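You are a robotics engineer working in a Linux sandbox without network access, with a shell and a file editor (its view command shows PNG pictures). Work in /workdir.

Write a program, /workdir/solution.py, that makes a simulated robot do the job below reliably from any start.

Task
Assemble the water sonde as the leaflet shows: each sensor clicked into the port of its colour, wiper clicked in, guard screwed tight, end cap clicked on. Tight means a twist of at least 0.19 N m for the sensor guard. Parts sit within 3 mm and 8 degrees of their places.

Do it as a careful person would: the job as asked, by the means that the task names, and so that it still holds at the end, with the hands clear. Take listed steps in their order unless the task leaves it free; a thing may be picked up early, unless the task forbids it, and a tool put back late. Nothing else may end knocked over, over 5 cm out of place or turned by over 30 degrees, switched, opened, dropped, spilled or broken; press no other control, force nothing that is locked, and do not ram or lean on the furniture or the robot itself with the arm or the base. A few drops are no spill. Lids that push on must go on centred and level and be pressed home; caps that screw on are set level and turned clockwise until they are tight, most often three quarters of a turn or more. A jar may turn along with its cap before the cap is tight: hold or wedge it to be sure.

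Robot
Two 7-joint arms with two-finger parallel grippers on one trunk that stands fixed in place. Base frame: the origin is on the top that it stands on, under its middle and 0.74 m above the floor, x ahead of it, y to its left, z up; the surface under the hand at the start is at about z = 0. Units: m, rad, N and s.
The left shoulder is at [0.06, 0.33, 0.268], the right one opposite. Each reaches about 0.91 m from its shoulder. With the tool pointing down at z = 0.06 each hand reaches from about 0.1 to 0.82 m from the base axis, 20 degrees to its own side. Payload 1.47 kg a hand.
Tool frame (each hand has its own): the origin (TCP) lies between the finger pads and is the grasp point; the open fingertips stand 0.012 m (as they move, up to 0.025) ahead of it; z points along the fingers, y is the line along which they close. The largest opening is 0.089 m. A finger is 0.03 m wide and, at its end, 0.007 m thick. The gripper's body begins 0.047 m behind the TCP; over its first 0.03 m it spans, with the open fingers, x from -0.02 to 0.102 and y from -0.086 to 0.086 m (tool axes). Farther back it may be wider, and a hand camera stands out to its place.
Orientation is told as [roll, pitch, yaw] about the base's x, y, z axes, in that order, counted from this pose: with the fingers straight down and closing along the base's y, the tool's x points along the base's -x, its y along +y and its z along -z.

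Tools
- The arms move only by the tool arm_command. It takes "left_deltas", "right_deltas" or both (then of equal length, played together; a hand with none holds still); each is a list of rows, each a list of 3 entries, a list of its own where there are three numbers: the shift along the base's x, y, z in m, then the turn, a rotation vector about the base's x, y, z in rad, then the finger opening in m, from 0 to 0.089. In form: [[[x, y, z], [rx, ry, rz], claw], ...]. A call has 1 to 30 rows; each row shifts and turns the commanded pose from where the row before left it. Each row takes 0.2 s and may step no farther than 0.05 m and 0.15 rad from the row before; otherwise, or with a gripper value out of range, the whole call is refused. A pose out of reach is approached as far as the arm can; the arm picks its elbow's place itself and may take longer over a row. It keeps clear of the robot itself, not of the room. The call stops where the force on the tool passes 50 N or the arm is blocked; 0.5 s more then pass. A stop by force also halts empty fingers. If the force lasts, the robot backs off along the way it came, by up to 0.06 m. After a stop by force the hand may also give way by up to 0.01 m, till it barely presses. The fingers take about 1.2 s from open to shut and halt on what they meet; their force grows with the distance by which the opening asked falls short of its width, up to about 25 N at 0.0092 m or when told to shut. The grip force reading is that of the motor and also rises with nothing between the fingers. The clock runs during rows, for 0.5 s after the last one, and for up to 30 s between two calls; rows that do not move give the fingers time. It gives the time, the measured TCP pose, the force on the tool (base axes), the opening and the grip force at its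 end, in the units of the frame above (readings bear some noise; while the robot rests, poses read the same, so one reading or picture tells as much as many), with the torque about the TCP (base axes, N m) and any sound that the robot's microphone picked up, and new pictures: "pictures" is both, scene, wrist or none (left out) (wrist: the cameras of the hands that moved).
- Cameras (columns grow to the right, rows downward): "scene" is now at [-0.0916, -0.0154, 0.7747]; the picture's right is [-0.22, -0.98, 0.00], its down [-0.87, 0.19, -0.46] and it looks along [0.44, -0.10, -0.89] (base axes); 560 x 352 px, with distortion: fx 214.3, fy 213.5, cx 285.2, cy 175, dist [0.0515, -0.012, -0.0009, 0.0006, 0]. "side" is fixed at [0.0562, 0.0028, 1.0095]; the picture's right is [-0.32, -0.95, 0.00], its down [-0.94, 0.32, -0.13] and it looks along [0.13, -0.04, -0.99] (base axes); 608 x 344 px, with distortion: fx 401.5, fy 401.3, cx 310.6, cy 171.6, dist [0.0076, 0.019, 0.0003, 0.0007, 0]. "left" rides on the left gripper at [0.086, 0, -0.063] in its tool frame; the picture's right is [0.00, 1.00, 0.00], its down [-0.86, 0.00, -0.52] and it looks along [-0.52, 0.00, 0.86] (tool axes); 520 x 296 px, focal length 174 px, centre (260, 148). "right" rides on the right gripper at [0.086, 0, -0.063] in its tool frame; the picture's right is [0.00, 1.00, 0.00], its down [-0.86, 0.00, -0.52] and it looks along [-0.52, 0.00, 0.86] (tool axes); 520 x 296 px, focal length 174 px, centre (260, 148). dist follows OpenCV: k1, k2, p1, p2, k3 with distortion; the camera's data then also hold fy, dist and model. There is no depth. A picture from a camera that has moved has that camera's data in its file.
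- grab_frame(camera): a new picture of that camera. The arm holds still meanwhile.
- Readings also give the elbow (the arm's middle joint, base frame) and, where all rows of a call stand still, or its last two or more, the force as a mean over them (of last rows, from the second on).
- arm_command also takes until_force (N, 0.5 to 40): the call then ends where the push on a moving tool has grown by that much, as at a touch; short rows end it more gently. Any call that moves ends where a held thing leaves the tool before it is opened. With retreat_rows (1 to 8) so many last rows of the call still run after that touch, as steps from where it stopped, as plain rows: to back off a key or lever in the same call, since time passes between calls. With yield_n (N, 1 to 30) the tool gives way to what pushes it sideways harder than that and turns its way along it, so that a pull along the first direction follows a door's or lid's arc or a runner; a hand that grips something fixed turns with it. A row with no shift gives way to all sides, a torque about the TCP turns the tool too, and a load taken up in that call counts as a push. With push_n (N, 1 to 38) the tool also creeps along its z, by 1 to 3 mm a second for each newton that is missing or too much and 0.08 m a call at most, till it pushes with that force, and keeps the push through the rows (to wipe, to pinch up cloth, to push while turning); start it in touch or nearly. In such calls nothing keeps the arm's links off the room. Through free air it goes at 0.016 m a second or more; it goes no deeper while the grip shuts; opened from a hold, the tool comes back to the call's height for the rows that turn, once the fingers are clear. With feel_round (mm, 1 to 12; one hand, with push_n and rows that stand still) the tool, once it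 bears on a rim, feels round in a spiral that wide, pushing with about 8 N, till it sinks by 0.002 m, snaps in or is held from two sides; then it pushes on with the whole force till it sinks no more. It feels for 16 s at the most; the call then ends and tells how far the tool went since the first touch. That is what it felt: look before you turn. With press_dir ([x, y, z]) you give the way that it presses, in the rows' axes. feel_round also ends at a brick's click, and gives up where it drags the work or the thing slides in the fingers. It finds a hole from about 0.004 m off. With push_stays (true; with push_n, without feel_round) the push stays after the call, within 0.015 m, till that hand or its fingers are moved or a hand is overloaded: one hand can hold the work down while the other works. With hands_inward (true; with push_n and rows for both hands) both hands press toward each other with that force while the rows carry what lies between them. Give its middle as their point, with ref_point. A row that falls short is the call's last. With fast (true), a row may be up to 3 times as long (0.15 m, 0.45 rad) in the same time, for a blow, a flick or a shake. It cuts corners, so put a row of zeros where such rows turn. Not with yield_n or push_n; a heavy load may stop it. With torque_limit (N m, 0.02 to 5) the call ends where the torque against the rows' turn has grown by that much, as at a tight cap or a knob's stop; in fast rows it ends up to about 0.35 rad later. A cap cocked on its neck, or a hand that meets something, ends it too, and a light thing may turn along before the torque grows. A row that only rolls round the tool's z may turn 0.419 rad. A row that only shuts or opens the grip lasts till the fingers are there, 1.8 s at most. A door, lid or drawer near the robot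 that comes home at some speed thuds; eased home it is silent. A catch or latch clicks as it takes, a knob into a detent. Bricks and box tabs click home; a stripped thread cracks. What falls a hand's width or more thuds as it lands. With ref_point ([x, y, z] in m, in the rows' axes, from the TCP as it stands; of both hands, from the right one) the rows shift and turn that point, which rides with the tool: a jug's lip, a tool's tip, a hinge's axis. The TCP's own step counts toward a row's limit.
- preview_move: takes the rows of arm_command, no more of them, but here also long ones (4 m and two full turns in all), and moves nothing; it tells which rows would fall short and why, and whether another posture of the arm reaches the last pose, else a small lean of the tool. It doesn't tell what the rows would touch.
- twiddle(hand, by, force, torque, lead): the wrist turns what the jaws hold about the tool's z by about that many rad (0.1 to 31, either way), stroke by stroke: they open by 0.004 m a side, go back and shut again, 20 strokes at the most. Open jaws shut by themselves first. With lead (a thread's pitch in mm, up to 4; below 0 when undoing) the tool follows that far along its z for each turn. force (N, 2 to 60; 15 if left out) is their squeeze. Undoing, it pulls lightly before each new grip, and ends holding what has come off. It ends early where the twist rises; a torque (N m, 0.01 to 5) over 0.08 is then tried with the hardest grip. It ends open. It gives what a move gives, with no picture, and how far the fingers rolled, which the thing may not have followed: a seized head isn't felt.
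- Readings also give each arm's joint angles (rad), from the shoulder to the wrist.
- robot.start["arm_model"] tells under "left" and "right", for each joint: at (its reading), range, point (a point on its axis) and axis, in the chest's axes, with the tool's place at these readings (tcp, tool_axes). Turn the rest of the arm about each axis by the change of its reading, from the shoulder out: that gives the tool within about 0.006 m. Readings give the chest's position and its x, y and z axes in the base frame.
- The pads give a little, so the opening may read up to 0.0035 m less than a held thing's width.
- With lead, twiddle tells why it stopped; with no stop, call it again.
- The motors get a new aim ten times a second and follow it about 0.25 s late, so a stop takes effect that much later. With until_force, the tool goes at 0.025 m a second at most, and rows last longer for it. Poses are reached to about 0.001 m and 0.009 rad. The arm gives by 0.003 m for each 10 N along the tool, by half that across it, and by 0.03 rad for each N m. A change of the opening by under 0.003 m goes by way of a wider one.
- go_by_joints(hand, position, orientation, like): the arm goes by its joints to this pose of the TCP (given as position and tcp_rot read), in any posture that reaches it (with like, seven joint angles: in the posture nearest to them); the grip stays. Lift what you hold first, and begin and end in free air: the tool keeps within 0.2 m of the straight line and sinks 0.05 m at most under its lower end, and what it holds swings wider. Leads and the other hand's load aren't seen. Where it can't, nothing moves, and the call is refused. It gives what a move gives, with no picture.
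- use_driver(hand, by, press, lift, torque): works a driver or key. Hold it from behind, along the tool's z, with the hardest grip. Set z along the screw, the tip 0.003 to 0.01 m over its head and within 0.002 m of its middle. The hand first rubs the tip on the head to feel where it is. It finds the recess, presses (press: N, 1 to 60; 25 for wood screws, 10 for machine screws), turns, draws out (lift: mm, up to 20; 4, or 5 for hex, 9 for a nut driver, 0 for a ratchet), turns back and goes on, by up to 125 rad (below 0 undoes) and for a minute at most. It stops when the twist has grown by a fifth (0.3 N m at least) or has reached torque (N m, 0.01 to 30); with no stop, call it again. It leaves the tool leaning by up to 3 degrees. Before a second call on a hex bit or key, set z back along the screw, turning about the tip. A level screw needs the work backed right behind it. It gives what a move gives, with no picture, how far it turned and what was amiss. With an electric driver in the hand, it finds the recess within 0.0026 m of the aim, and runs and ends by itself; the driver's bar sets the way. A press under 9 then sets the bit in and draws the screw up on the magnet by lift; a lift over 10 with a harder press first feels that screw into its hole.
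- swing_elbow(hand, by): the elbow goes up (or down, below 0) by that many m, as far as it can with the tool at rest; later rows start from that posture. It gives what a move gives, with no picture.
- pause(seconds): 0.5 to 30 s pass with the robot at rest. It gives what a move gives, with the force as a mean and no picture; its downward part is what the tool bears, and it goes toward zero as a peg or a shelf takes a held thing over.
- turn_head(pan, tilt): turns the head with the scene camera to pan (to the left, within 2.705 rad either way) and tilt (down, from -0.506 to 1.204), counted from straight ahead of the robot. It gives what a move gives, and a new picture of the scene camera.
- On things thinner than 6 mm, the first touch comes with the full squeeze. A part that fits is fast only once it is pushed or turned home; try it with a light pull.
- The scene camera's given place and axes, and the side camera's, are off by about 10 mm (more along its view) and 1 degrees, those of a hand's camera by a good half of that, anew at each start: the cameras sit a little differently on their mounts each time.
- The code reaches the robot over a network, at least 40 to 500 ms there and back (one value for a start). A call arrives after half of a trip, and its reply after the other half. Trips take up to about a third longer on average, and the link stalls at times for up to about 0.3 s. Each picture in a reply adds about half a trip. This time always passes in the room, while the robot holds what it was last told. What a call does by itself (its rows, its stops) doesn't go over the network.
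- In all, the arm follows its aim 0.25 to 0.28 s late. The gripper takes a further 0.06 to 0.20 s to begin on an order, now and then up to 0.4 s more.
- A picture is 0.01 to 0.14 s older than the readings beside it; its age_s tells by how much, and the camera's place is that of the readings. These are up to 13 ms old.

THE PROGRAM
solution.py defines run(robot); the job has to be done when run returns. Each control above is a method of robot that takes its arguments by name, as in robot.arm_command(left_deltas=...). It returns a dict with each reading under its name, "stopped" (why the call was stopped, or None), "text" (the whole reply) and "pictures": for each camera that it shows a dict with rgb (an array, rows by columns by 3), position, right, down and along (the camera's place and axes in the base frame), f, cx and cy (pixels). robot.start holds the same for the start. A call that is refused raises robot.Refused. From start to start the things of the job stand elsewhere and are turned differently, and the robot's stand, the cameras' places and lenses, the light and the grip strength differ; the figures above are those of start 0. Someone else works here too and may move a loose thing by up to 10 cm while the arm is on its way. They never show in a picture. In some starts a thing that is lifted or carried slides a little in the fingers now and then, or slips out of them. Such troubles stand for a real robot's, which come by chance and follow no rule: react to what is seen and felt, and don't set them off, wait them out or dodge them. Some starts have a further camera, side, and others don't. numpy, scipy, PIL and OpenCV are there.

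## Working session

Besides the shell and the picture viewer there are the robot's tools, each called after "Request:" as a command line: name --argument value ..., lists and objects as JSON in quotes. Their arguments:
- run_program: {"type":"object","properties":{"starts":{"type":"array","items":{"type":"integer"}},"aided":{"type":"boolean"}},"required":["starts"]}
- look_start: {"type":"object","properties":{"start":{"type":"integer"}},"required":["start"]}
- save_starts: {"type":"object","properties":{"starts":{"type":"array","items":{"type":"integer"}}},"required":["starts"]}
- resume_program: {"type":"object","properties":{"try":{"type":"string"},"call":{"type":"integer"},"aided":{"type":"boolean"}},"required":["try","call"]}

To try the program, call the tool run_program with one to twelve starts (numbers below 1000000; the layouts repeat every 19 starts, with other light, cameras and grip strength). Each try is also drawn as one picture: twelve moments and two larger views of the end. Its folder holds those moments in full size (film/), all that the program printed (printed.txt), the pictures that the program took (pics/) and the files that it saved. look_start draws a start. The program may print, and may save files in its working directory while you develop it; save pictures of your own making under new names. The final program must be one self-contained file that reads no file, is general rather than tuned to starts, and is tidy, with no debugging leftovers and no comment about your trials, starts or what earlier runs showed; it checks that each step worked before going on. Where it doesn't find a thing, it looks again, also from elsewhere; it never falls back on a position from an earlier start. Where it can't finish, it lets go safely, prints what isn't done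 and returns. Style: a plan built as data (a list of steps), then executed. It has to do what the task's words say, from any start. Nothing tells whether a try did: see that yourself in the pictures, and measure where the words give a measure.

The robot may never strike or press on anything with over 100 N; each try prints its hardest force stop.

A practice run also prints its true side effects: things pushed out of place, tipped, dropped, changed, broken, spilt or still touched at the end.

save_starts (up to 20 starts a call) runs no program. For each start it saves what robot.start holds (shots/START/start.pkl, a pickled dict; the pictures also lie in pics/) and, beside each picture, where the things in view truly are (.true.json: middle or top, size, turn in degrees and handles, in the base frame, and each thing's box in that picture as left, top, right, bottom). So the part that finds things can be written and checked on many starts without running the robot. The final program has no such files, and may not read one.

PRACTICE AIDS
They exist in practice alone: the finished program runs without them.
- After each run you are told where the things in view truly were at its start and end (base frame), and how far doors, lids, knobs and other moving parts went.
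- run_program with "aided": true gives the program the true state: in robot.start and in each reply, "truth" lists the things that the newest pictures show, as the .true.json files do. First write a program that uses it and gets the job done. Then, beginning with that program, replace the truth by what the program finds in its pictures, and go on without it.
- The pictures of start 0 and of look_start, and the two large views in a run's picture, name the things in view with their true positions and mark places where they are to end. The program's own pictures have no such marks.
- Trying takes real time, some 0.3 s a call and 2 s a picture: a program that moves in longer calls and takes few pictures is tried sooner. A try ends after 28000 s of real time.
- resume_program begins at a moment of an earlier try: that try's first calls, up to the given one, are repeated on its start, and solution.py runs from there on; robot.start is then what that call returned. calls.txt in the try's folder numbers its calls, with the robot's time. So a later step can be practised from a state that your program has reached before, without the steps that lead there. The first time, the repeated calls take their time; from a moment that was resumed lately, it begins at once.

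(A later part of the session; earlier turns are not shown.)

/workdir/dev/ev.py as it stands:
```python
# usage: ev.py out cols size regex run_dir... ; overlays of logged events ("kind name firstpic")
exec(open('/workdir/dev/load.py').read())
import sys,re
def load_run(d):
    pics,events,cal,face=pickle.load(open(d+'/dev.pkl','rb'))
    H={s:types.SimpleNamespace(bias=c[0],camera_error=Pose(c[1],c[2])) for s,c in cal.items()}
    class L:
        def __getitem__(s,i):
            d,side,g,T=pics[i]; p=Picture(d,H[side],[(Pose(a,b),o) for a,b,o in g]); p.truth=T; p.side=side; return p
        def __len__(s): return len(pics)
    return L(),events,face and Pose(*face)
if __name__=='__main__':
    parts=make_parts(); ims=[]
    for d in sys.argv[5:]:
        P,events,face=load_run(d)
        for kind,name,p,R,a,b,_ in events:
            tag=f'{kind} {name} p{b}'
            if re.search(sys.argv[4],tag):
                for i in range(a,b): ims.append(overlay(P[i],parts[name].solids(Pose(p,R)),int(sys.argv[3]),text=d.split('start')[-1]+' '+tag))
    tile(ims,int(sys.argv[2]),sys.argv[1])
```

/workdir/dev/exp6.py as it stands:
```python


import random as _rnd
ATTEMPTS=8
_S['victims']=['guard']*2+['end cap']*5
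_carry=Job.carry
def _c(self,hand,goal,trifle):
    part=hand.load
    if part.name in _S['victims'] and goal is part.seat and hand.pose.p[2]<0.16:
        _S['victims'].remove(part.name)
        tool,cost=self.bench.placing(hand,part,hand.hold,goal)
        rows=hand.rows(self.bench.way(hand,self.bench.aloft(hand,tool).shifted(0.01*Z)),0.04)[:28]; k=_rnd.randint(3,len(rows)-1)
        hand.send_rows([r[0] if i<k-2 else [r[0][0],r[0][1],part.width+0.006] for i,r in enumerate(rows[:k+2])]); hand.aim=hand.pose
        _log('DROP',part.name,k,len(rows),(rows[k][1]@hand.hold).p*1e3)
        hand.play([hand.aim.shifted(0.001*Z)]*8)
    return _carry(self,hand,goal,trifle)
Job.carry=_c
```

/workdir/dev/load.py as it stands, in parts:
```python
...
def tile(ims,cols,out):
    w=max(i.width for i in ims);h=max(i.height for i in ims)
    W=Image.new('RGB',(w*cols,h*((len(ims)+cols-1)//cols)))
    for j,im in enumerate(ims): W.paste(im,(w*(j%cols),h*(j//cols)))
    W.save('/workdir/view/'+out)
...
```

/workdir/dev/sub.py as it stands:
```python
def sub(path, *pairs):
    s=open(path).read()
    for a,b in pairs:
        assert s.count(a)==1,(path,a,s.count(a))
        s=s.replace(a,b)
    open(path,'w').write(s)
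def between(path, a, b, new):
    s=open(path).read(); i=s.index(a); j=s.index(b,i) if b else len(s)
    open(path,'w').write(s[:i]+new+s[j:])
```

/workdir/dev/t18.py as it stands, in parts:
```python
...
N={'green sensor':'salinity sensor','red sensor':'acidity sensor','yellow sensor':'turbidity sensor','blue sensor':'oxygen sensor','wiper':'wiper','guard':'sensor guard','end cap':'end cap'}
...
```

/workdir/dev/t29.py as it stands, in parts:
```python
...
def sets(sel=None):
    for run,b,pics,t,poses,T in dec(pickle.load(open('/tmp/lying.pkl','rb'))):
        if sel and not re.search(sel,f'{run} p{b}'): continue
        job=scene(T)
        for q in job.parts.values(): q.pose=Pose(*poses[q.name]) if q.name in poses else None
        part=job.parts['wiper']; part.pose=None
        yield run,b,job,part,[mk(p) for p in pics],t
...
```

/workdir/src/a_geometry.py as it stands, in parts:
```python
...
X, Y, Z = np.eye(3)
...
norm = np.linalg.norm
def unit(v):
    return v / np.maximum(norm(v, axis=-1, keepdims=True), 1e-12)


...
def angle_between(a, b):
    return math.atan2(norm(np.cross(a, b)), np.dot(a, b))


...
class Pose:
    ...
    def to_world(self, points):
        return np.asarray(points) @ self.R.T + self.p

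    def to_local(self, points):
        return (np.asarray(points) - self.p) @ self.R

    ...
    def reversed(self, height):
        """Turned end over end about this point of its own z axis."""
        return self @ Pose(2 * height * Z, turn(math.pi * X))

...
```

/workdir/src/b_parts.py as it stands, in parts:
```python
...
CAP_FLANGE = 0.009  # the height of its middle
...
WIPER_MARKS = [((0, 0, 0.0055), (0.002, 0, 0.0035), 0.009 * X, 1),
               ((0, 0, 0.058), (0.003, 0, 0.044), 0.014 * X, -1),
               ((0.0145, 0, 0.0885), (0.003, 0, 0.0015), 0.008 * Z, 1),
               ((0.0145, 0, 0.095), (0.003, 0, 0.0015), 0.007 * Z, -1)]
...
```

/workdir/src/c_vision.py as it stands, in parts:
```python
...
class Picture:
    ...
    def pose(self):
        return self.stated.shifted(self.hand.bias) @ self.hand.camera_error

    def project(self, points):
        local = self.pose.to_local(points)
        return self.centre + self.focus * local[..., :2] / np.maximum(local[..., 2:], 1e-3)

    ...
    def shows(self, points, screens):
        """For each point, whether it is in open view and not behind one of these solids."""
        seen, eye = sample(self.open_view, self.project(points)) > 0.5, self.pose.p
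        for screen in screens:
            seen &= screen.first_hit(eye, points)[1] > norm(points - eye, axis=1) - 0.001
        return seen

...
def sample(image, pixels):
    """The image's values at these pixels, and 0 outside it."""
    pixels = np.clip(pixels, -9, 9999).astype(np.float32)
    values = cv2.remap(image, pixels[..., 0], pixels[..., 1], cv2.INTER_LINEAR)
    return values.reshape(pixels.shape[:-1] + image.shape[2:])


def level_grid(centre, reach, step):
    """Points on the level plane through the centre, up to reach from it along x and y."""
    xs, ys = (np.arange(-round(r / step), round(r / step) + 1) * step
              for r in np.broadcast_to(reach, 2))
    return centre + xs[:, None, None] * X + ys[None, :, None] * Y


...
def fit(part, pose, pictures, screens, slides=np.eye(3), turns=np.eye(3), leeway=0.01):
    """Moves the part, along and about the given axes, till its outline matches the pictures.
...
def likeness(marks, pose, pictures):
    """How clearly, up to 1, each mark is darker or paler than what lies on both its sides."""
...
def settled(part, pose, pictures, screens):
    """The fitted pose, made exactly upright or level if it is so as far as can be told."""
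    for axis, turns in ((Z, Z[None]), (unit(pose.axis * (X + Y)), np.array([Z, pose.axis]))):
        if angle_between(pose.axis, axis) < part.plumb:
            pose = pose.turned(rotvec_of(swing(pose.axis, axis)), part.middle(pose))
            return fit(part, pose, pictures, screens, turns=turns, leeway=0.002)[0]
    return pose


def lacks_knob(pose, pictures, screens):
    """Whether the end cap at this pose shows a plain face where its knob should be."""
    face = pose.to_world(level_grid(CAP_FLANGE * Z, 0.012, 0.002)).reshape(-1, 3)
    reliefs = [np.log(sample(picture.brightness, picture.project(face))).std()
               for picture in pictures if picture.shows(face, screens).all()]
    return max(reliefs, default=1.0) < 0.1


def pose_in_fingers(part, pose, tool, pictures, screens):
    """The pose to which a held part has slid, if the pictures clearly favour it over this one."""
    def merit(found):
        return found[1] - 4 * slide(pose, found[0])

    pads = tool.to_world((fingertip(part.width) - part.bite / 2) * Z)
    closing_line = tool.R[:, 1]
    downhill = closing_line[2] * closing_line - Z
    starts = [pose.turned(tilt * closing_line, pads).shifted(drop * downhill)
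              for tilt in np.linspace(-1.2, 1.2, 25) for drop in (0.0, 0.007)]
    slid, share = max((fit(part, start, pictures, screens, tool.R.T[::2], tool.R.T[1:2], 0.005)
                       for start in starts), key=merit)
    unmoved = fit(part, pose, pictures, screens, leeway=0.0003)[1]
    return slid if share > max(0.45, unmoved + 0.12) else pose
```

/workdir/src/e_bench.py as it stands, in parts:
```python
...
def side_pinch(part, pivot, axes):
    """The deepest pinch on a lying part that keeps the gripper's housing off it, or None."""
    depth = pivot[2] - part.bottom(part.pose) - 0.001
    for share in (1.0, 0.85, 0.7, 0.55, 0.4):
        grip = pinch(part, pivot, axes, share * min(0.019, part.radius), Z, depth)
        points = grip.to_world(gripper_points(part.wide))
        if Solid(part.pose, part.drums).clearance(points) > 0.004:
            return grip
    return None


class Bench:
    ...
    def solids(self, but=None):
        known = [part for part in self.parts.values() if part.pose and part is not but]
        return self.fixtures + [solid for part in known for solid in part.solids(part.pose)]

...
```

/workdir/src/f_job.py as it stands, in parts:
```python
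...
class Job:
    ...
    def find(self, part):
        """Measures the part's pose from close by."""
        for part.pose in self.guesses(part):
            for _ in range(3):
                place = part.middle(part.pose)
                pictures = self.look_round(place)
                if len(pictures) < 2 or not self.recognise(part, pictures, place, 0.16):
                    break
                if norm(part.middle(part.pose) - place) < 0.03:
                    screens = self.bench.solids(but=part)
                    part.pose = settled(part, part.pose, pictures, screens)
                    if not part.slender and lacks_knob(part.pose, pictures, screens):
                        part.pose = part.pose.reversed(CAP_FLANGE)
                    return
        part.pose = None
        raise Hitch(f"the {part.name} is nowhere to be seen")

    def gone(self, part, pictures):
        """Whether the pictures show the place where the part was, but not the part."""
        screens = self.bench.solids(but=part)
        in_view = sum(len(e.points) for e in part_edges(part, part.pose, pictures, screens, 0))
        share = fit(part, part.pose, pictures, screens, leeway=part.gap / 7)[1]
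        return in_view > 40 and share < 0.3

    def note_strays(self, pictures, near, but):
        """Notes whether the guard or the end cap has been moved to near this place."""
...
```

```bash
cd /workdir && grep "wiper" runs/032_start17/dev.log | head -8 | cut -c1-160; python - <<'E'
exec(open('dev/sub.py').read())
sub('src/f_job.py',('''                    screens = self.bench.solids(but=part)
                    part.pose = settled(part, part.pose, pictures, screens)
                    if not part.slender and lacks_knob(part.pose, pictures, screens):
                        part.pose = part.pose.reversed(CAP_FLANGE)
''','''                    screens = self.bench.solids(but=part)
                    if not part.slender:
                        part.pose = right_way_up(part.pose, pictures, screens)
                    part.pose = settled(part, part.pose, pictures, screens)
'''),
('''        share = fit(part, part.pose, pictures, screens, leeway=part.gap / 7)[1]
''','''        share = fit(part, part.pose, pictures, screens, leeway=part.gap / 7)[1]
        if part.arm and not part.stands:
            share = max(share, likeness(WIPER_MARKS, part.pose, pictures))
'''))
between('src/c_vision.py','def lacks_knob(','def pose_in_fingers(','''def right_way_up(pose, pictures, screens):
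    """The end cap's pose, whose outline fits either way up; upside down it shows a plain face."""
    face = pose.to_world(level_grid(CAP_FLANGE * Z, 0.012, 0.002)).reshape(-1, 3)
    reliefs = [np.log(sample(picture.brightness, picture.project(face))).std()
               for picture in pictures if picture.shows(face, screens).all()]
    knob_up = max(reliefs, default=1.0) > 0.1
    return pose if knob_up == (pose.axis[2] > 0) else pose.reversed(CAP_FLANGE)


''')
sub('src/c_vision.py',('''    for axis, turns in ((Z, Z[None]), (unit(pose.axis * (X + Y)), np.array([Z, pose.axis]))):
''','''    vertical, level = unit(pose.axis * Z), unit(pose.axis * (X + Y))
    for axis, turns in ((vertical, Z[None]), (level, np.array([Z, pose.axis]))):
'''),("        if angle_between(pose.axis, axis) < part.plumb:\n            pose = pose.turned","        if pose.axis @ axis > math.cos(part.plumb):\n            pose = pose.turned"),
("made exactly upright or level","made exactly vertical or level"))
sub('src/e_bench.py',("share * min(0.019, part.radius), Z","share * min(0.019, part.radius, part.length / 3), Z"))
E
awk 'length>100' src/*.py; dev/build.sh dev/hook.py dev/resume_gen.py
```

```text
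 712.1 c35 p10 click the wiper in, pointing as in the leaflet
 736.0 c46 p13   see wiper 0.98 0.96 0.20 at [320. 161.  14.] tilt 90.0 yaw 20 | err [ 0.9 -2.4 -1.2] T89 Y19.0
 759.8 c56 p16   see wiper 0.88 0.81 0.25 at [322. 162.  19.] tilt 90.1 yaw 21 | err [ 3. -1.  4.] T89 Y19.0
 759.8 c56 p16   found wiper at [323. 164.  16.] tilt 90.0 yaw 19 | err [3.8 0.6 1.1] T89 Y19.0
 797.8 c62 p17   there wiper 0.54
 802.6 c64 p18   there wiper 0.35
 807.5 c66 p19   there wiper 0.24
 807.5 c66 p19 HITCH the wiper is no longer where it was
1937 solution.py
```

Request:
resume_program --try "030_start17" --call 352 --aided true

```text
start 17: the program ran to its end; ended at 1431 s after 385 calls; force stops 0; side effects: none; picture: runs/033_start17/film.png
truly, at the start (base frame, m): oxygen sensor middle [0.252, 0.288, 0.058], turned -90.0 degrees; turbidity sensor middle [0.252, 0.212, 0.055], turned -90.0 degrees; acidity sensor middle [0.252, 0.326, 0.052], turned -90.0 degrees; salinity sensor middle [0.252, 0.174, 0.049], turned -90.0 degrees; wiper middle [0.252, 0.243, 0.068], turned -90.0 degrees; sensor guard middle [0.326, -0.074, 0.069], turned -102.0 degrees; end cap middle [0.21, -0.15, 0.024], turned -103.0 degrees; sonde leaflet middle [0.578, 0.08, 0.133], turned -91.0 degrees; sonde body middle [0.252, 0.055, 0.059], turned -90.0 degrees; sonde kit board middle [0.307, 0.055, 0.013], turned -90.0 degrees
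truly, at the end (base frame, m): oxygen sensor middle [0.264, 0.044, 0.14], turned 82.0 degrees; turbidity sensor middle [0.264, 0.067, 0.137], turned 0.0 degrees; acidity sensor middle [0.241, 0.067, 0.134], turned -120.0 degrees; salinity sensor middle [0.241, 0.044, 0.131], turned -73.0 degrees; wiper middle [0.253, 0.048, 0.15], turned -89.0 degrees; sensor guard middle [0.252, 0.055, 0.155], turned -56.0 degrees; end cap middle [0.252, 0.055, 0.222], turned -88.0 degrees
The sonde is assembled.
```

```bash
cd /workdir && grep -A22 "found wiper" runs/033_start17/dev.log | head -24 | cut -c1-190; python - <<'E'
exec(open('dev/sub.py').read())
sub('src/c_vision.py',("max(reliefs, default=1.0) > 0.1","np.median(reliefs or [1.0]) > 0.1"))
E
sed -e "s/^_S\['victims'\]=.*/_S['victims']=['wiper',_rnd.choice(['green','red','yellow','blue'])+' sensor']+['end cap']*2/" dev/exp6.py > dev/exp7.py; dev/build.sh dev/hook.py dev/exp7.py
```

```text
 761.5 c56 p16   found wiper at [323. 164.  16.] tilt 90.0 yaw 20 | err [3.9 0.6 1.3] T89 Y19.0
 798.8 c62 p17   there wiper 0.48
 803.6 c64 p18   there wiper 0.34
 808.7 c66 p19   there wiper 0.19
 816.7 c72 p20   there wiper 0.14
 818.8 c73 p20   grasp right rot [ -0.3  -0.1 -70.1] q [ 0.7  0.6  0.4  1.9 -0.3  0.8 -0.6] open 0.0116 foot [57.8  0.  19.6] F [0.3 0.2 1.2] at [323. 164.  16.] tilt 90.0 yaw 20 | err [ 0.2
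 849.2 c83 p22   inspect q0.75/0.54 foot moved [ 1.3 -0.   2.4] rot -1.0 TAKEN at [388. -32. 258.] tilt 37.4 yaw -156 | err [-0.1 -0.6 -0.7] T37 Y-159.0
 866.2 c87 p22   grasp left rot [  35.4   12.7 -168.2] q [-0.1 -0.7  0.7  2.5  1.   0.8  0.2] open 0.0149 foot [  2.4   0.  114.4] F [0.2 1.6 0.1] at [388. -32. 259.] tilt 37.4 yaw -156 | er
 877.3 c92 p22   HANDOVER right True
 895.5 c100 p24   inspect q0.73/0.68 foot moved [-0.4  0.  -0.5] rot -0.9  at [251.  45. 260.] tilt 0.1 yaw -90 | err [ 0.8 -0.7 -0.4] T0 Y-93.0
 912.6 c107 p26   inspect q0.77/0.71 foot moved [ 0.1 -0.  -0.5] rot -0.6  at [251.  45. 259.] tilt 0.1 yaw -90 | err [ 0.8 -0.6 -0.6] T0 Y-93.0
 938.4 c118 p26    heard snap
 938.4 c118 p26   put True [-0.7 -0.7 -0.6] F [-0.5  0.5  0. ] at [252.  47. 149.] tilt 0.2 yaw -90 | err [-0.2 -1.  -1. ] T0 Y-93.0
 962.1 c131 p29   seat q0.70 wiper [ 0.9  0.1 -0.4] at [253.  48. 149.] tilt 1.2 yaw -95 | err [ 0.8 -0.3 -0.8] T0 Y-93.0
 970.8 c135 p30   there wiper 0.68
 972.7 c137 p31   there wiper 0.63
 974.7 c139 p32   there wiper 0.68
 982.8 c145 p33   there wiper 0.68
 984.9 c146 p33   grasp left rot [  0.1  -0.1 100.7] q [ 0.3 -0.5  0.6  2.5  0.3  1.1 -0.7] open 0.0145 foot [ -0.5  -0.  114.9] F [-1.4 -1.1  0.7] at [251.  47. 150.] tilt 0.1 yaw -95 | err
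 986.0 c147 p33    heard pop
1001.6 c157 p36   seat q0.72 wiper [ 1.3  0.1 -0.3] at [254.  48. 149.] tilt 1.4 yaw -90 | err [ 1.9 -0.3 -0.7] T0 Y-89.0
1001.6 c157 p36 set the guard on its thread
1021.8 c168 p39   see guard 0.79 0.79 0.20 at [326. -74.  68.] tilt 0.5 | err [ 0.2  0.3 -1.1] T0 Y-102.0
1936 solution.py
```

Request:
run_program --starts '[3,4,7,9,10,12,13,15]' --aided true

```text
start 3: the program ran to its end; ended at 4127 s after 1652 calls; force stops 0; side effects: none; picture: runs/034_start3/film.png
truly, at the start (base frame, m): oxygen sensor middle [0.302, 0.188, 0.058], turned -90.0 degrees; turbidity sensor middle [0.302, 0.112, 0.055], turned -90.0 degrees; acidity sensor middle [0.302, 0.226, 0.052], turned -90.0 degrees; salinity sensor middle [0.302, 0.074, 0.049], turned -90.0 degrees; wiper middle [0.302, 0.143, 0.068], turned -90.0 degrees; sensor guard middle [0.137, -0.183, 0.029], turned 85.0 degrees; end cap middle [0.397, -0.228, 0.024], turned 113.0 degrees; sonde body middle [0.302, -0.045, 0.059], turned -90.0 degrees; sonde kit board middle [0.357, -0.045, 0.013], turned -90.0 degrees; sonde leaflet middle [0.628, -0.042, 0.133], turned -92.0 degrees
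truly, at the end (base frame, m): oxygen sensor middle [0.314, -0.057, 0.14], turned -105.0 degrees; turbidity sensor middle [0.314, -0.033, 0.137], turned -8.0 degrees; acidity sensor middle [0.29, -0.033, 0.134], turned -105.0 degrees; salinity sensor middle [0.29, -0.057, 0.131], turned 74.0 degrees; wiper middle [0.357, -0.017, 0.025], turned -138.0 degrees; sensor guard middle [0.137, -0.183, 0.029], turned 85.0 degrees; end cap middle [0.397, -0.228, 0.024], turned 112.0 degrees
While trying to click the green sensor into the green port: the green sensor slipped out of the fingers.
While trying to click the green sensor into the green port: the green sensor slipped out of the fingers.
While trying to click the wiper in, pointing as in the leaflet: the wiper slipped out of the fingers.
While trying to click the wiper in, pointing as in the leaflet: the wiper is nowhere to be seen.
While trying to click the wiper in, pointing as in the leaflet: the wiper is nowhere to be seen.
While trying to click the wiper in, pointing as in the leaflet: the wiper is nowhere to be seen.
While trying to click the wiper in, pointing as in the leaflet: the wiper is nowhere to be seen.
While trying to click the wiper in, pointing as in the leaflet: the wiper is nowhere to be seen.
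While trying to click the wiper in, pointing as in the leaflet: the wiper is nowhere to be seen.
While trying to click the wiper in, pointing as in the leaflet: the wiper is nowhere to be seen.
Not done: click the wiper in, pointing as in the leaflet; set the guard on its thread; screw the guard tight; click the end cap on; take the hands away.

start 4: the program ran to its end; ended at 3872 s after 1647 calls; force stops 0; side effects: none; picture: runs/034_start4/film.png
truly, at the start (base frame, m): oxygen sensor middle [0.252, 0.288, 0.058], turned -90.0 degrees; turbidity sensor middle [0.252, 0.212, 0.055], turned -90.0 degrees; acidity sensor middle [0.252, 0.326, 0.052], turned -90.0 degrees; salinity sensor middle [0.252, 0.174, 0.049], turned -90.0 degrees; wiper middle [0.252, 0.243, 0.068], turned -90.0 degrees; sensor guard middle [0.186, 0.171, 0.069], turned -2.0 degrees; end cap middle [0.242, -0.268, 0.021], turned -111.0 degrees; sonde leaflet middle [0.576, 0.036, 0.133], turned -91.0 degrees; sonde body middle [0.252, 0.055, 0.059], turned -90.0 degrees; sonde kit board middle [0.307, 0.055, 0.013], turned -90.0 degrees
truly, at the end (base frame, m): oxygen sensor middle [0.264, 0.043, 0.14], turned 90.0 degrees; turbidity sensor middle [0.264, 0.067, 0.137], turned -179.0 degrees; acidity sensor middle [0.24, 0.067, 0.134], turned -120.0 degrees; salinity sensor middle [0.24, 0.043, 0.131], turned -72.0 degrees; wiper middle [0.277, 0.12, 0.031], turned 20.0 degrees; sensor guard middle [0.362, 0.224, 0.069], turned -2.0 degrees; end cap middle [0.242, -0.268, 0.021], turned -111.0 degrees
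While trying to click the green sensor into the green port: the green sensor slipped out of the fingers.
While trying to click the wiper in, pointing as in the leaflet: the wiper slipped out of the fingers.
While trying to click the wiper in, pointing as in the leaflet: the wiper is nowhere to be seen.
While trying to click the wiper in, pointing as in the leaflet: the wiper is nowhere to be seen.
While trying to click the wiper in, pointing as in the leaflet: the wiper is nowhere to be seen.
While trying to click the wiper in, pointing as in the leaflet: the wiper is nowhere to be seen.
While trying to click the wiper in, pointing as in the leaflet: the wiper is nowhere to be seen.
While trying to click the wiper in, pointing as in the leaflet: the wiper is nowhere to be seen.
While trying to click the wiper in, pointing as in the leaflet: the wiper is nowhere to be seen.
Not done: click the wiper in, pointing as in the leaflet; set the guard on its thread; screw the guard tight; click the end cap on; take the hands away.

start 7: the program ran to its end; ended at 3516 s after 1485 calls; force stops 0; side effects: none; picture: runs/034_start7/film.png
truly, at the start (base frame, m): oxygen sensor middle [0.252, 0.238, 0.058], turned -90.0 degrees; turbidity sensor middle [0.252, 0.162, 0.055], turned -90.0 degrees; acidity sensor middle [0.252, 0.276, 0.052], turned -90.0 degrees; salinity sensor middle [0.252, 0.124, 0.049], turned -90.0 degrees; wiper middle [0.252, 0.193, 0.068], turned -90.0 degrees; sensor guard middle [0.339, -0.275, 0.069], turned -78.0 degrees; end cap middle [0.169, -0.233, 0.024], turned -41.0 degrees; sonde leaflet middle [0.577, 0.005, 0.133], turned -90.0 degrees; sonde body middle [0.252, 0.005, 0.059], turned -90.0 degrees;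 sonde kit board middle [0.307, 0.005, 0.013], turned -90.0 degrees
truly, at the end (base frame, m): oxygen sensor middle [0.264, -0.007, 0.14], turned 170.0 degrees; turbidity sensor middle [0.264, 0.017, 0.137], turned 0.0 degrees; acidity sensor middle [0.24, 0.017, 0.134], turned -105.0 degrees; salinity sensor middle [0.24, -0.007, 0.131], turned -75.0 degrees; wiper middle [0.298, 0.2, 0.032], turned -80.0 degrees; sensor guard middle [0.339, -0.275, 0.069], turned -78.0 degrees; end cap middle [0.169, -0.233, 0.024], turned -41.0 degrees
While trying to click the blue sensor into the blue port: the blue sensor slipped out of the fingers.
While trying to click the wiper in, pointing as in the leaflet: the wiper slipped out of the fingers.
While trying to click the wiper in, pointing as in the leaflet: the wiper is nowhere to be seen.
While trying to click the wiper in, pointing as in the leaflet: the wiper is nowhere to be seen.
While trying to click the wiper in, pointing as in the leaflet: the wiper is nowhere to be seen.
While trying to click the wiper in, pointing as in the leaflet: the wiper is nowhere to be seen.
While trying to click the wiper in, pointing as in the leaflet: the wiper is nowhere to be seen.
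While trying to click the wiper in, pointing as in the leaflet: the wiper is nowhere to be seen.
While trying to click the wiper in, pointing as in the leaflet: the wiper is nowhere to be seen.
Not done: click the wiper in, pointing as in the leaflet; set the guard on its thread; screw the guard tight; click the end cap on; take the hands away.

start 9: the program ran to its end; ended at 3711 s after 1609 calls; force stops 0; side effects: none; picture: runs/034_start9/film.png
truly, at the start (base frame, m): oxygen sensor middle [0.302, 0.288, 0.058], turned -90.0 degrees; turbidity sensor middle [0.302, 0.212, 0.055], turned -90.0 degrees; acidity sensor middle [0.302, 0.326, 0.052], turned -90.0 degrees; salinity sensor middle [0.302, 0.174, 0.049], turned -90.0 degrees; wiper middle [0.302, 0.243, 0.068], turned -90.0 degrees; sensor guard middle [0.333, -0.097, 0.069], turned 126.0 degrees; end cap middle [0.204, -0.193, 0.022], turned 55.0 degrees; sonde leaflet middle [0.626, 0.026, 0.133], turned -91.0 degrees; sonde body middle [0.302, 0.055, 0.059], turned -90.0 degrees; sonde kit board middle [0.357, 0.055, 0.013], turned -90.0 degrees
truly, at the end (base frame, m): oxygen sensor middle [0.314, 0.043, 0.14], turned -142.0 degrees; turbidity sensor middle [0.314, 0.067, 0.137], turned 0.0 degrees; acidity sensor middle [0.29, 0.067, 0.134], turned -105.0 degrees; salinity sensor middle [0.29, 0.043, 0.131], turned -60.0 degrees; wiper middle [0.346, 0.235, 0.025], turned -92.0 degrees; sensor guard middle [0.293, -0.167, 0.069], turned 124.0 degrees; end cap middle [0.204, -0.193, 0.022], turned 55.0 degrees
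While trying to click the blue sensor into the blue port: the blue sensor slipped out of the fingers.
While trying to click the wiper in, pointing as in the leaflet: the wiper slipped out of the fingers.
While trying to click the wiper in, pointing as in the leaflet: the wiper is nowhere to be seen.
While trying to click the wiper in, pointing as in the leaflet: the wiper is nowhere to be seen.
While trying to click the wiper in, pointing as in the leaflet: the wiper is nowhere to be seen.
While trying to click the wiper in, pointing as in the leaflet: the wiper is nowhere to be seen.
While trying to click the wiper in, pointing as in the leaflet: the wiper is nowhere to be seen.
While trying to click the wiper in, pointing as in the leaflet: the wiper is nowhere to be seen.
While trying to click the wiper in, pointing as in the leaflet: the wiper is nowhere to be seen.
Not done: click the wiper in, pointing as in the leaflet; set the guard on its thread; screw the guard tight; click the end cap on; take the hands away.

start 10: the program ran to its end; ended at 3340 s after 1500 calls; force stops 0; side effects: none; picture: runs/034_start10/film.png
truly, at the start (base frame, m): oxygen sensor middle [0.302, 0.138, 0.058], turned -90.0 degrees; turbidity sensor middle [0.302, 0.062, 0.055], turned -90.0 degrees; acidity sensor middle [0.302, 0.176, 0.052], turned -90.0 degrees; salinity sensor middle [0.302, 0.024, 0.049], turned -90.0 degrees; wiper middle [0.302, 0.093, 0.068], turned -90.0 degrees; sensor guard middle [0.281, -0.496, 0.029], turned 177.0 degrees; end cap middle [0.339, -0.323, 0.024], turned -172.0 degrees; sonde body middle [0.302, -0.095, 0.059], turned -90.0 degrees; sonde kit board middle [0.357, -0.095, 0.013], turned -90.0 degrees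; collection tube middle [0.484, -0.15, 0.755], turned -90.0 degrees; collection tube middle [0.484, -0.19, 0.755], turned -90.0 degrees; collection tube middle [0.484, -0.23, 0.755], turned -90.0 degrees; collection tube middle [0.484, -0.27, 0.755], turned -90.0 degrees; sonde leaflet middle [0.627, -0.095, 0.133], turned -90.0 degrees
truly, at the end (base frame, m): oxygen sensor middle [0.314, -0.107, 0.14], turned -105.0 degrees; turbidity sensor middle [0.314, -0.083, 0.137], turned 0.0 degrees; acidity sensor middle [0.29, -0.083, 0.134], turned -94.0 degrees; salinity sensor middle [0.29, -0.107, 0.131], turned -75.0 degrees; wiper middle [0.249, 0.06, 0.022], turned -61.0 degrees; sensor guard middle [0.281, -0.496, 0.029], turned 177.0 degrees; end cap middle [0.339, -0.323, 0.024], turned -172.0 degrees; sonde body middle [0.302, -0.095, 0.059], turned -90.0 degrees
While trying to click the red sensor into the red port: the red sensor slipped out of the fingers.
While trying to click the wiper in, pointing as in the leaflet: the wiper slipped out of the fingers.
While trying to click the wiper in, pointing as in the leaflet: the wiper is nowhere to be seen.
While trying to click the wiper in, pointing as in the leaflet: the wiper is nowhere to be seen.
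While trying to click the wiper in, pointing as in the leaflet: the wiper is nowhere to be seen.
While trying to click the wiper in, pointing as in the leaflet: the wiper is nowhere to be seen.
While trying to click the wiper in, pointing as in the leaflet: the wiper is nowhere to be seen.
While trying to click the wiper in, pointing as in the leaflet: the wiper is nowhere to be seen.
While trying to click the wiper in, pointing as in the leaflet: the wiper is nowhere to be seen.
Not done: click the wiper in, pointing as in the leaflet; set the guard on its thread; screw the guard tight; click the end cap on; take the hands away.

start 12: the program ran to its end; ended at 1452 s after 836 calls; force stops 0; side effects: none; picture: runs/034_start12/film.png
truly, at the start (base frame, m): oxygen sensor middle [0.302, 0.288, 0.058], turned -90.0 degrees; turbidity sensor middle [0.302, 0.212, 0.055], turned -90.0 degrees; acidity sensor middle [0.302, 0.326, 0.052], turned -90.0 degrees; salinity sensor middle [0.302, 0.174, 0.049], turned -90.0 degrees; wiper middle [0.302, 0.243, 0.068], turned -90.0 degrees; sensor guard middle [0.362, -0.153, 0.069], turned 159.0 degrees; end cap middle [0.305, -0.272, 0.02], turned -52.0 degrees; sonde leaflet middle [0.627, 0.055, 0.133], turned -90.0 degrees; sonde body middle [0.302, 0.055, 0.059], turned -90.0 degrees; sonde kit board middle [0.357, 0.055, 0.013], turned -90.0 degrees
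truly, at the end (base frame, m): oxygen sensor middle [0.313, 0.043, 0.14], turned -105.0 degrees; turbidity sensor middle [0.313, 0.066, 0.137], turned 0.0 degrees; acidity sensor middle [0.29, 0.066, 0.134], turned 46.0 degrees; salinity sensor middle [0.29, 0.043, 0.131], turned -60.0 degrees; wiper middle [0.302, 0.048, 0.15], turned -89.0 degrees; sensor guard middle [0.302, 0.055, 0.155], turned -135.0 degrees; end cap middle [0.302, 0.055, 0.222], turned 17.0 degrees
While trying to click the red sensor into the red port: the red sensor slipped out of the fingers.
While trying to click the wiper in, pointing as in the leaflet: the wiper slipped out of the fingers.
While trying to click the end cap on: the end cap slipped out of the fingers.
While trying to click the end cap on: the end cap slipped out of the fingers.
The sonde is assembled.

start 13: the program ran to its end; ended at 4282 s after 1639 calls; force stops 0; side effects: none; picture: runs/034_start13/film.png
truly, at the start (base frame, m): oxygen sensor middle [0.302, 0.238, 0.058], turned -90.0 degrees; turbidity sensor middle [0.302, 0.162, 0.055], turned -90.0 degrees; acidity sensor middle [0.302, 0.276, 0.052], turned -90.0 degrees; salinity sensor middle [0.302, 0.124, 0.049], turned -90.0 degrees; wiper middle [0.302, 0.193, 0.068], turned -90.0 degrees; sensor guard middle [0.346, -0.137, 0.069], turned -8.0 degrees; end cap middle [0.337, -0.251, 0.024], turned -21.0 degrees; sonde leaflet middle [0.627, 0.005, 0.133], turned -90.0 degrees; sonde body middle [0.302, 0.005, 0.059], turned -90.0 degrees; sonde kit board middle [0.357, 0.005, 0.013], turned -90.0 degrees
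truly, at the end (base frame, m): oxygen sensor middle [0.314, -0.007, 0.14], turned -105.0 degrees; turbidity sensor middle [0.314, 0.017, 0.137], turned 0.0 degrees; acidity sensor middle [0.29, 0.017, 0.134], turned -105.0 degrees; salinity sensor middle [0.29, -0.007, 0.131], turned 55.0 degrees; wiper middle [0.238, 0.057, 0.011], turned -70.0 degrees; sensor guard middle [0.408, -0.146, 0.069], turned -6.0 degrees; end cap middle [0.337, -0.251, 0.024], turned -21.0 degrees
While trying to click the green sensor into the green port: the green sensor slipped out of the fingers.
While trying to click the wiper in, pointing as in the leaflet: the wiper slipped out of the fingers.
While trying to click the wiper in, pointing as in the leaflet: the wiper is nowhere to be seen.
While trying to click the wiper in, pointing as in the leaflet: the wiper is nowhere to be seen.
While trying to click the wiper in, pointing as in the leaflet: the wiper is nowhere to be seen.
While trying to click the wiper in, pointing as in the leaflet: the wiper is nowhere to be seen.
While trying to click the wiper in, pointing as in the leaflet: the wiper is nowhere to be seen.
While trying to click the wiper in, pointing as in the leaflet: the wiper is nowhere to be seen.
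While trying to click the wiper in, pointing as in the leaflet: the wiper is nowhere to be seen.
Not done: click the wiper in, pointing as in the leaflet; set the guard on its thread; screw the guard tight; click the end cap on; take the hands away.

start 15: the program ran to its end; ended at 3133 s after 1608 calls; force stops 0; side effects: none; picture: runs/034_start15/film.png
truly, at the start (base frame, m): oxygen sensor middle [0.302, 0.238, 0.058], turned -90.0 degrees; turbidity sensor middle [0.302, 0.162, 0.055], turned -90.0 degrees; acidity sensor middle [0.302, 0.276, 0.052], turned -90.0 degrees; salinity sensor middle [0.302, 0.124, 0.049], turned -90.0 degrees; wiper middle [0.302, 0.193, 0.068], turned -90.0 degrees; sensor guard middle [0.393, -0.243, 0.069], turned 137.0 degrees; end cap middle [0.267, -0.211, 0.024], turned 120.0 degrees; sonde leaflet middle [0.627, 0.005, 0.133], turned -90.0 degrees; sonde body middle [0.302, 0.005, 0.059], turned -90.0 degrees; sonde kit board middle [0.357, 0.005, 0.013], turned -90.0 degrees
truly, at the end (base frame, m): oxygen sensor middle [0.302, 0.238, 0.058], turned -90.0 degrees; turbidity sensor middle [0.302, 0.162, 0.055], turned -90.0 degrees; acidity sensor middle [0.263, 0.036, 0.033], turned -73.0 degrees; salinity sensor middle [0.29, -0.007, 0.131], turned -75.0 degrees; wiper middle [0.302, 0.193, 0.068], turned -90.0 degrees; sensor guard middle [0.448, -0.219, 0.069], turned 137.0 degrees; end cap middle [0.267, -0.211, 0.024], turned 121.0 degrees
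While trying to click the red sensor into the red port: the red sensor slipped out of the fingers.
While trying to click the red sensor into the red port: the red sensor is nowhere to be seen.
While trying to click the red sensor into the red port: the red sensor is nowhere to be seen.
While trying to click the red sensor into the red port: the red sensor is nowhere to be seen.
While trying to click the red sensor into the red port: the red sensor is nowhere to be seen.
While trying to click the red sensor into the red port: the red sensor is nowhere to be seen.
While trying to click the red sensor into the red port: the red sensor is nowhere to be seen.
While trying to click the red sensor into the red port: the red sensor is nowhere to be seen.
Not done: click the red sensor into the red port; click the yellow sensor into the yellow port; click the blue sensor into the blue port; click the wiper in, pointing as in the leaflet; set the guard on its thread; screw the guard tight; click the end cap on; take the hands away.
```

```bash
cd /workdir
cat > dev/t28.py <<'E'
# cache the picture sets in which a dropped part was looked for
exec(open('/workdir/dev/t18.py').read())
out=[]
for d,nm in [('runs/018_start308','wiper'),('runs/030_start17','wiper')]+[('runs/034_start%d'%s,'wiper') for s in(3,4,7,9,10,12,13)]+[('runs/034_start15','red sensor')]:
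    P,events,face=load_run(d); n={2:0,3:0}
    for kind,name,p,R,a,b,poses in events:
        if kind=='see' and name==nm and sum(n.values())<6:
            pics=[P[i] for i in range(a,b)]; t=pics[-1].truth[N[nm]]; c=np.array(t['centre'])
            if t['tilt']<30: continue
            if len(pics)==3:
                q=pics[1]; g=min(q.grippers,key=lambda g:norm(g[0].p-q.pose.p))[0]
                if abs((c-g.to_world([0.005,0,0.1]))[:2]).max()>0.12: continue
            if n[len(pics)]>=(4 if len(pics)==3 else 2): continue
            n[len(pics)]+=1
            out.append((d[-3:],b,[{k:v for k,v in q.__dict__.items() if k in('stated','hand','grippers','focus','centre','rgb')} for q in pics],dict(t,part=nm),poses,P[len(P)-1].truth))
    print(d[-3:],n,t['centre'],t['tilt'],t['yaw'])
def enc(x):
    if isinstance(x,Pose): return ('POSE',x.p,x.R)
    if isinstance(x,types.SimpleNamespace): return ('NS',enc(x.__dict__))
    if isinstance(x,dict): return {k:enc(v) for k,v in x.items()}
    if isinstance(x,(list,tuple)): return [enc(v) for v in x]
    return x
pickle.dump(enc(out),open('/tmp/lying.pkl','wb')); print(len(out))
E
OMP_NUM_THREADS=1 python dev/t28.py; sed -i "s/part=job.parts\['wiper'\]/part=job.parts[t['part']]/" dev/t29.py
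cat > dev/t34.py <<'E'
exec(open('/workdir/dev/t29.py').read())
ims=[];done=set(['308','t17','t12'])
for run,b,job,part,pics,t in sets():
    if len(pics)<3 or run in done: continue
    done.add(run); c=np.array(t['centre'])
    for p in pics:
        cc=p.project(c); half=0.075*p.focus/p.pose.to_local(c)[2]; size=190; s=size/2/half
        im=cv2.warpAffine(p.rgb,np.array([[s,0,size/2-s*cc[0]],[0,s,size/2-s*cc[1]]]),(size,size),flags=cv2.INTER_CUBIC); im=Image.fromarray((255*np.clip(im/255,0,1)**0.7).astype(np.uint8)).rotate(180)
        ImageDraw.Draw(im).text((3,3),run,fill=(255,0,0)); ims.append(im)
tile(ims,6,'a.png')
E
OMP_NUM_THREADS=1 python dev/t34.py; for r in 014 015 017 018 019 023 024 027 028 029; do cat runs/${r}_*/printed.txt; done | grep -o "the [a-z ]* slipped" | sort | uniq -c; ls -d runs/0{14,15,17,18,19,23,24,27}_* | wc -l
```

```text
308 {2: 2, 3: 4} [0.316, 0.252, 0.015] 89 23.0
t17 {2: 2, 3: 4} [0.319, 0.163, 0.015] 89 19.0
rt3 {2: 2, 3: 4} [0.357, -0.017, 0.025] 90 -138.0
rt4 {2: 2, 3: 4} [0.277, 0.12, 0.031] 89 20.0
rt7 {2: 2, 3: 4} [0.298, 0.2, 0.032] 100 -80.0
rt9 {2: 2, 3: 4} [0.346, 0.235, 0.025] 100 -92.0
t10 {2: 2, 3: 4} [0.249, 0.06, 0.022] 98 -61.0
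t12 {2: 0, 3: 0} [0.297, 0.237, 0.068] 9 -89.0
t13 {2: 2, 3: 4} [0.238, 0.057, 0.011] 90 -70.0
t15 {2: 2, 3: 4} [0.263, 0.036, 0.033] 90 -73.0
54
      6 the end cap slipped
      5 the guard slipped
71
```

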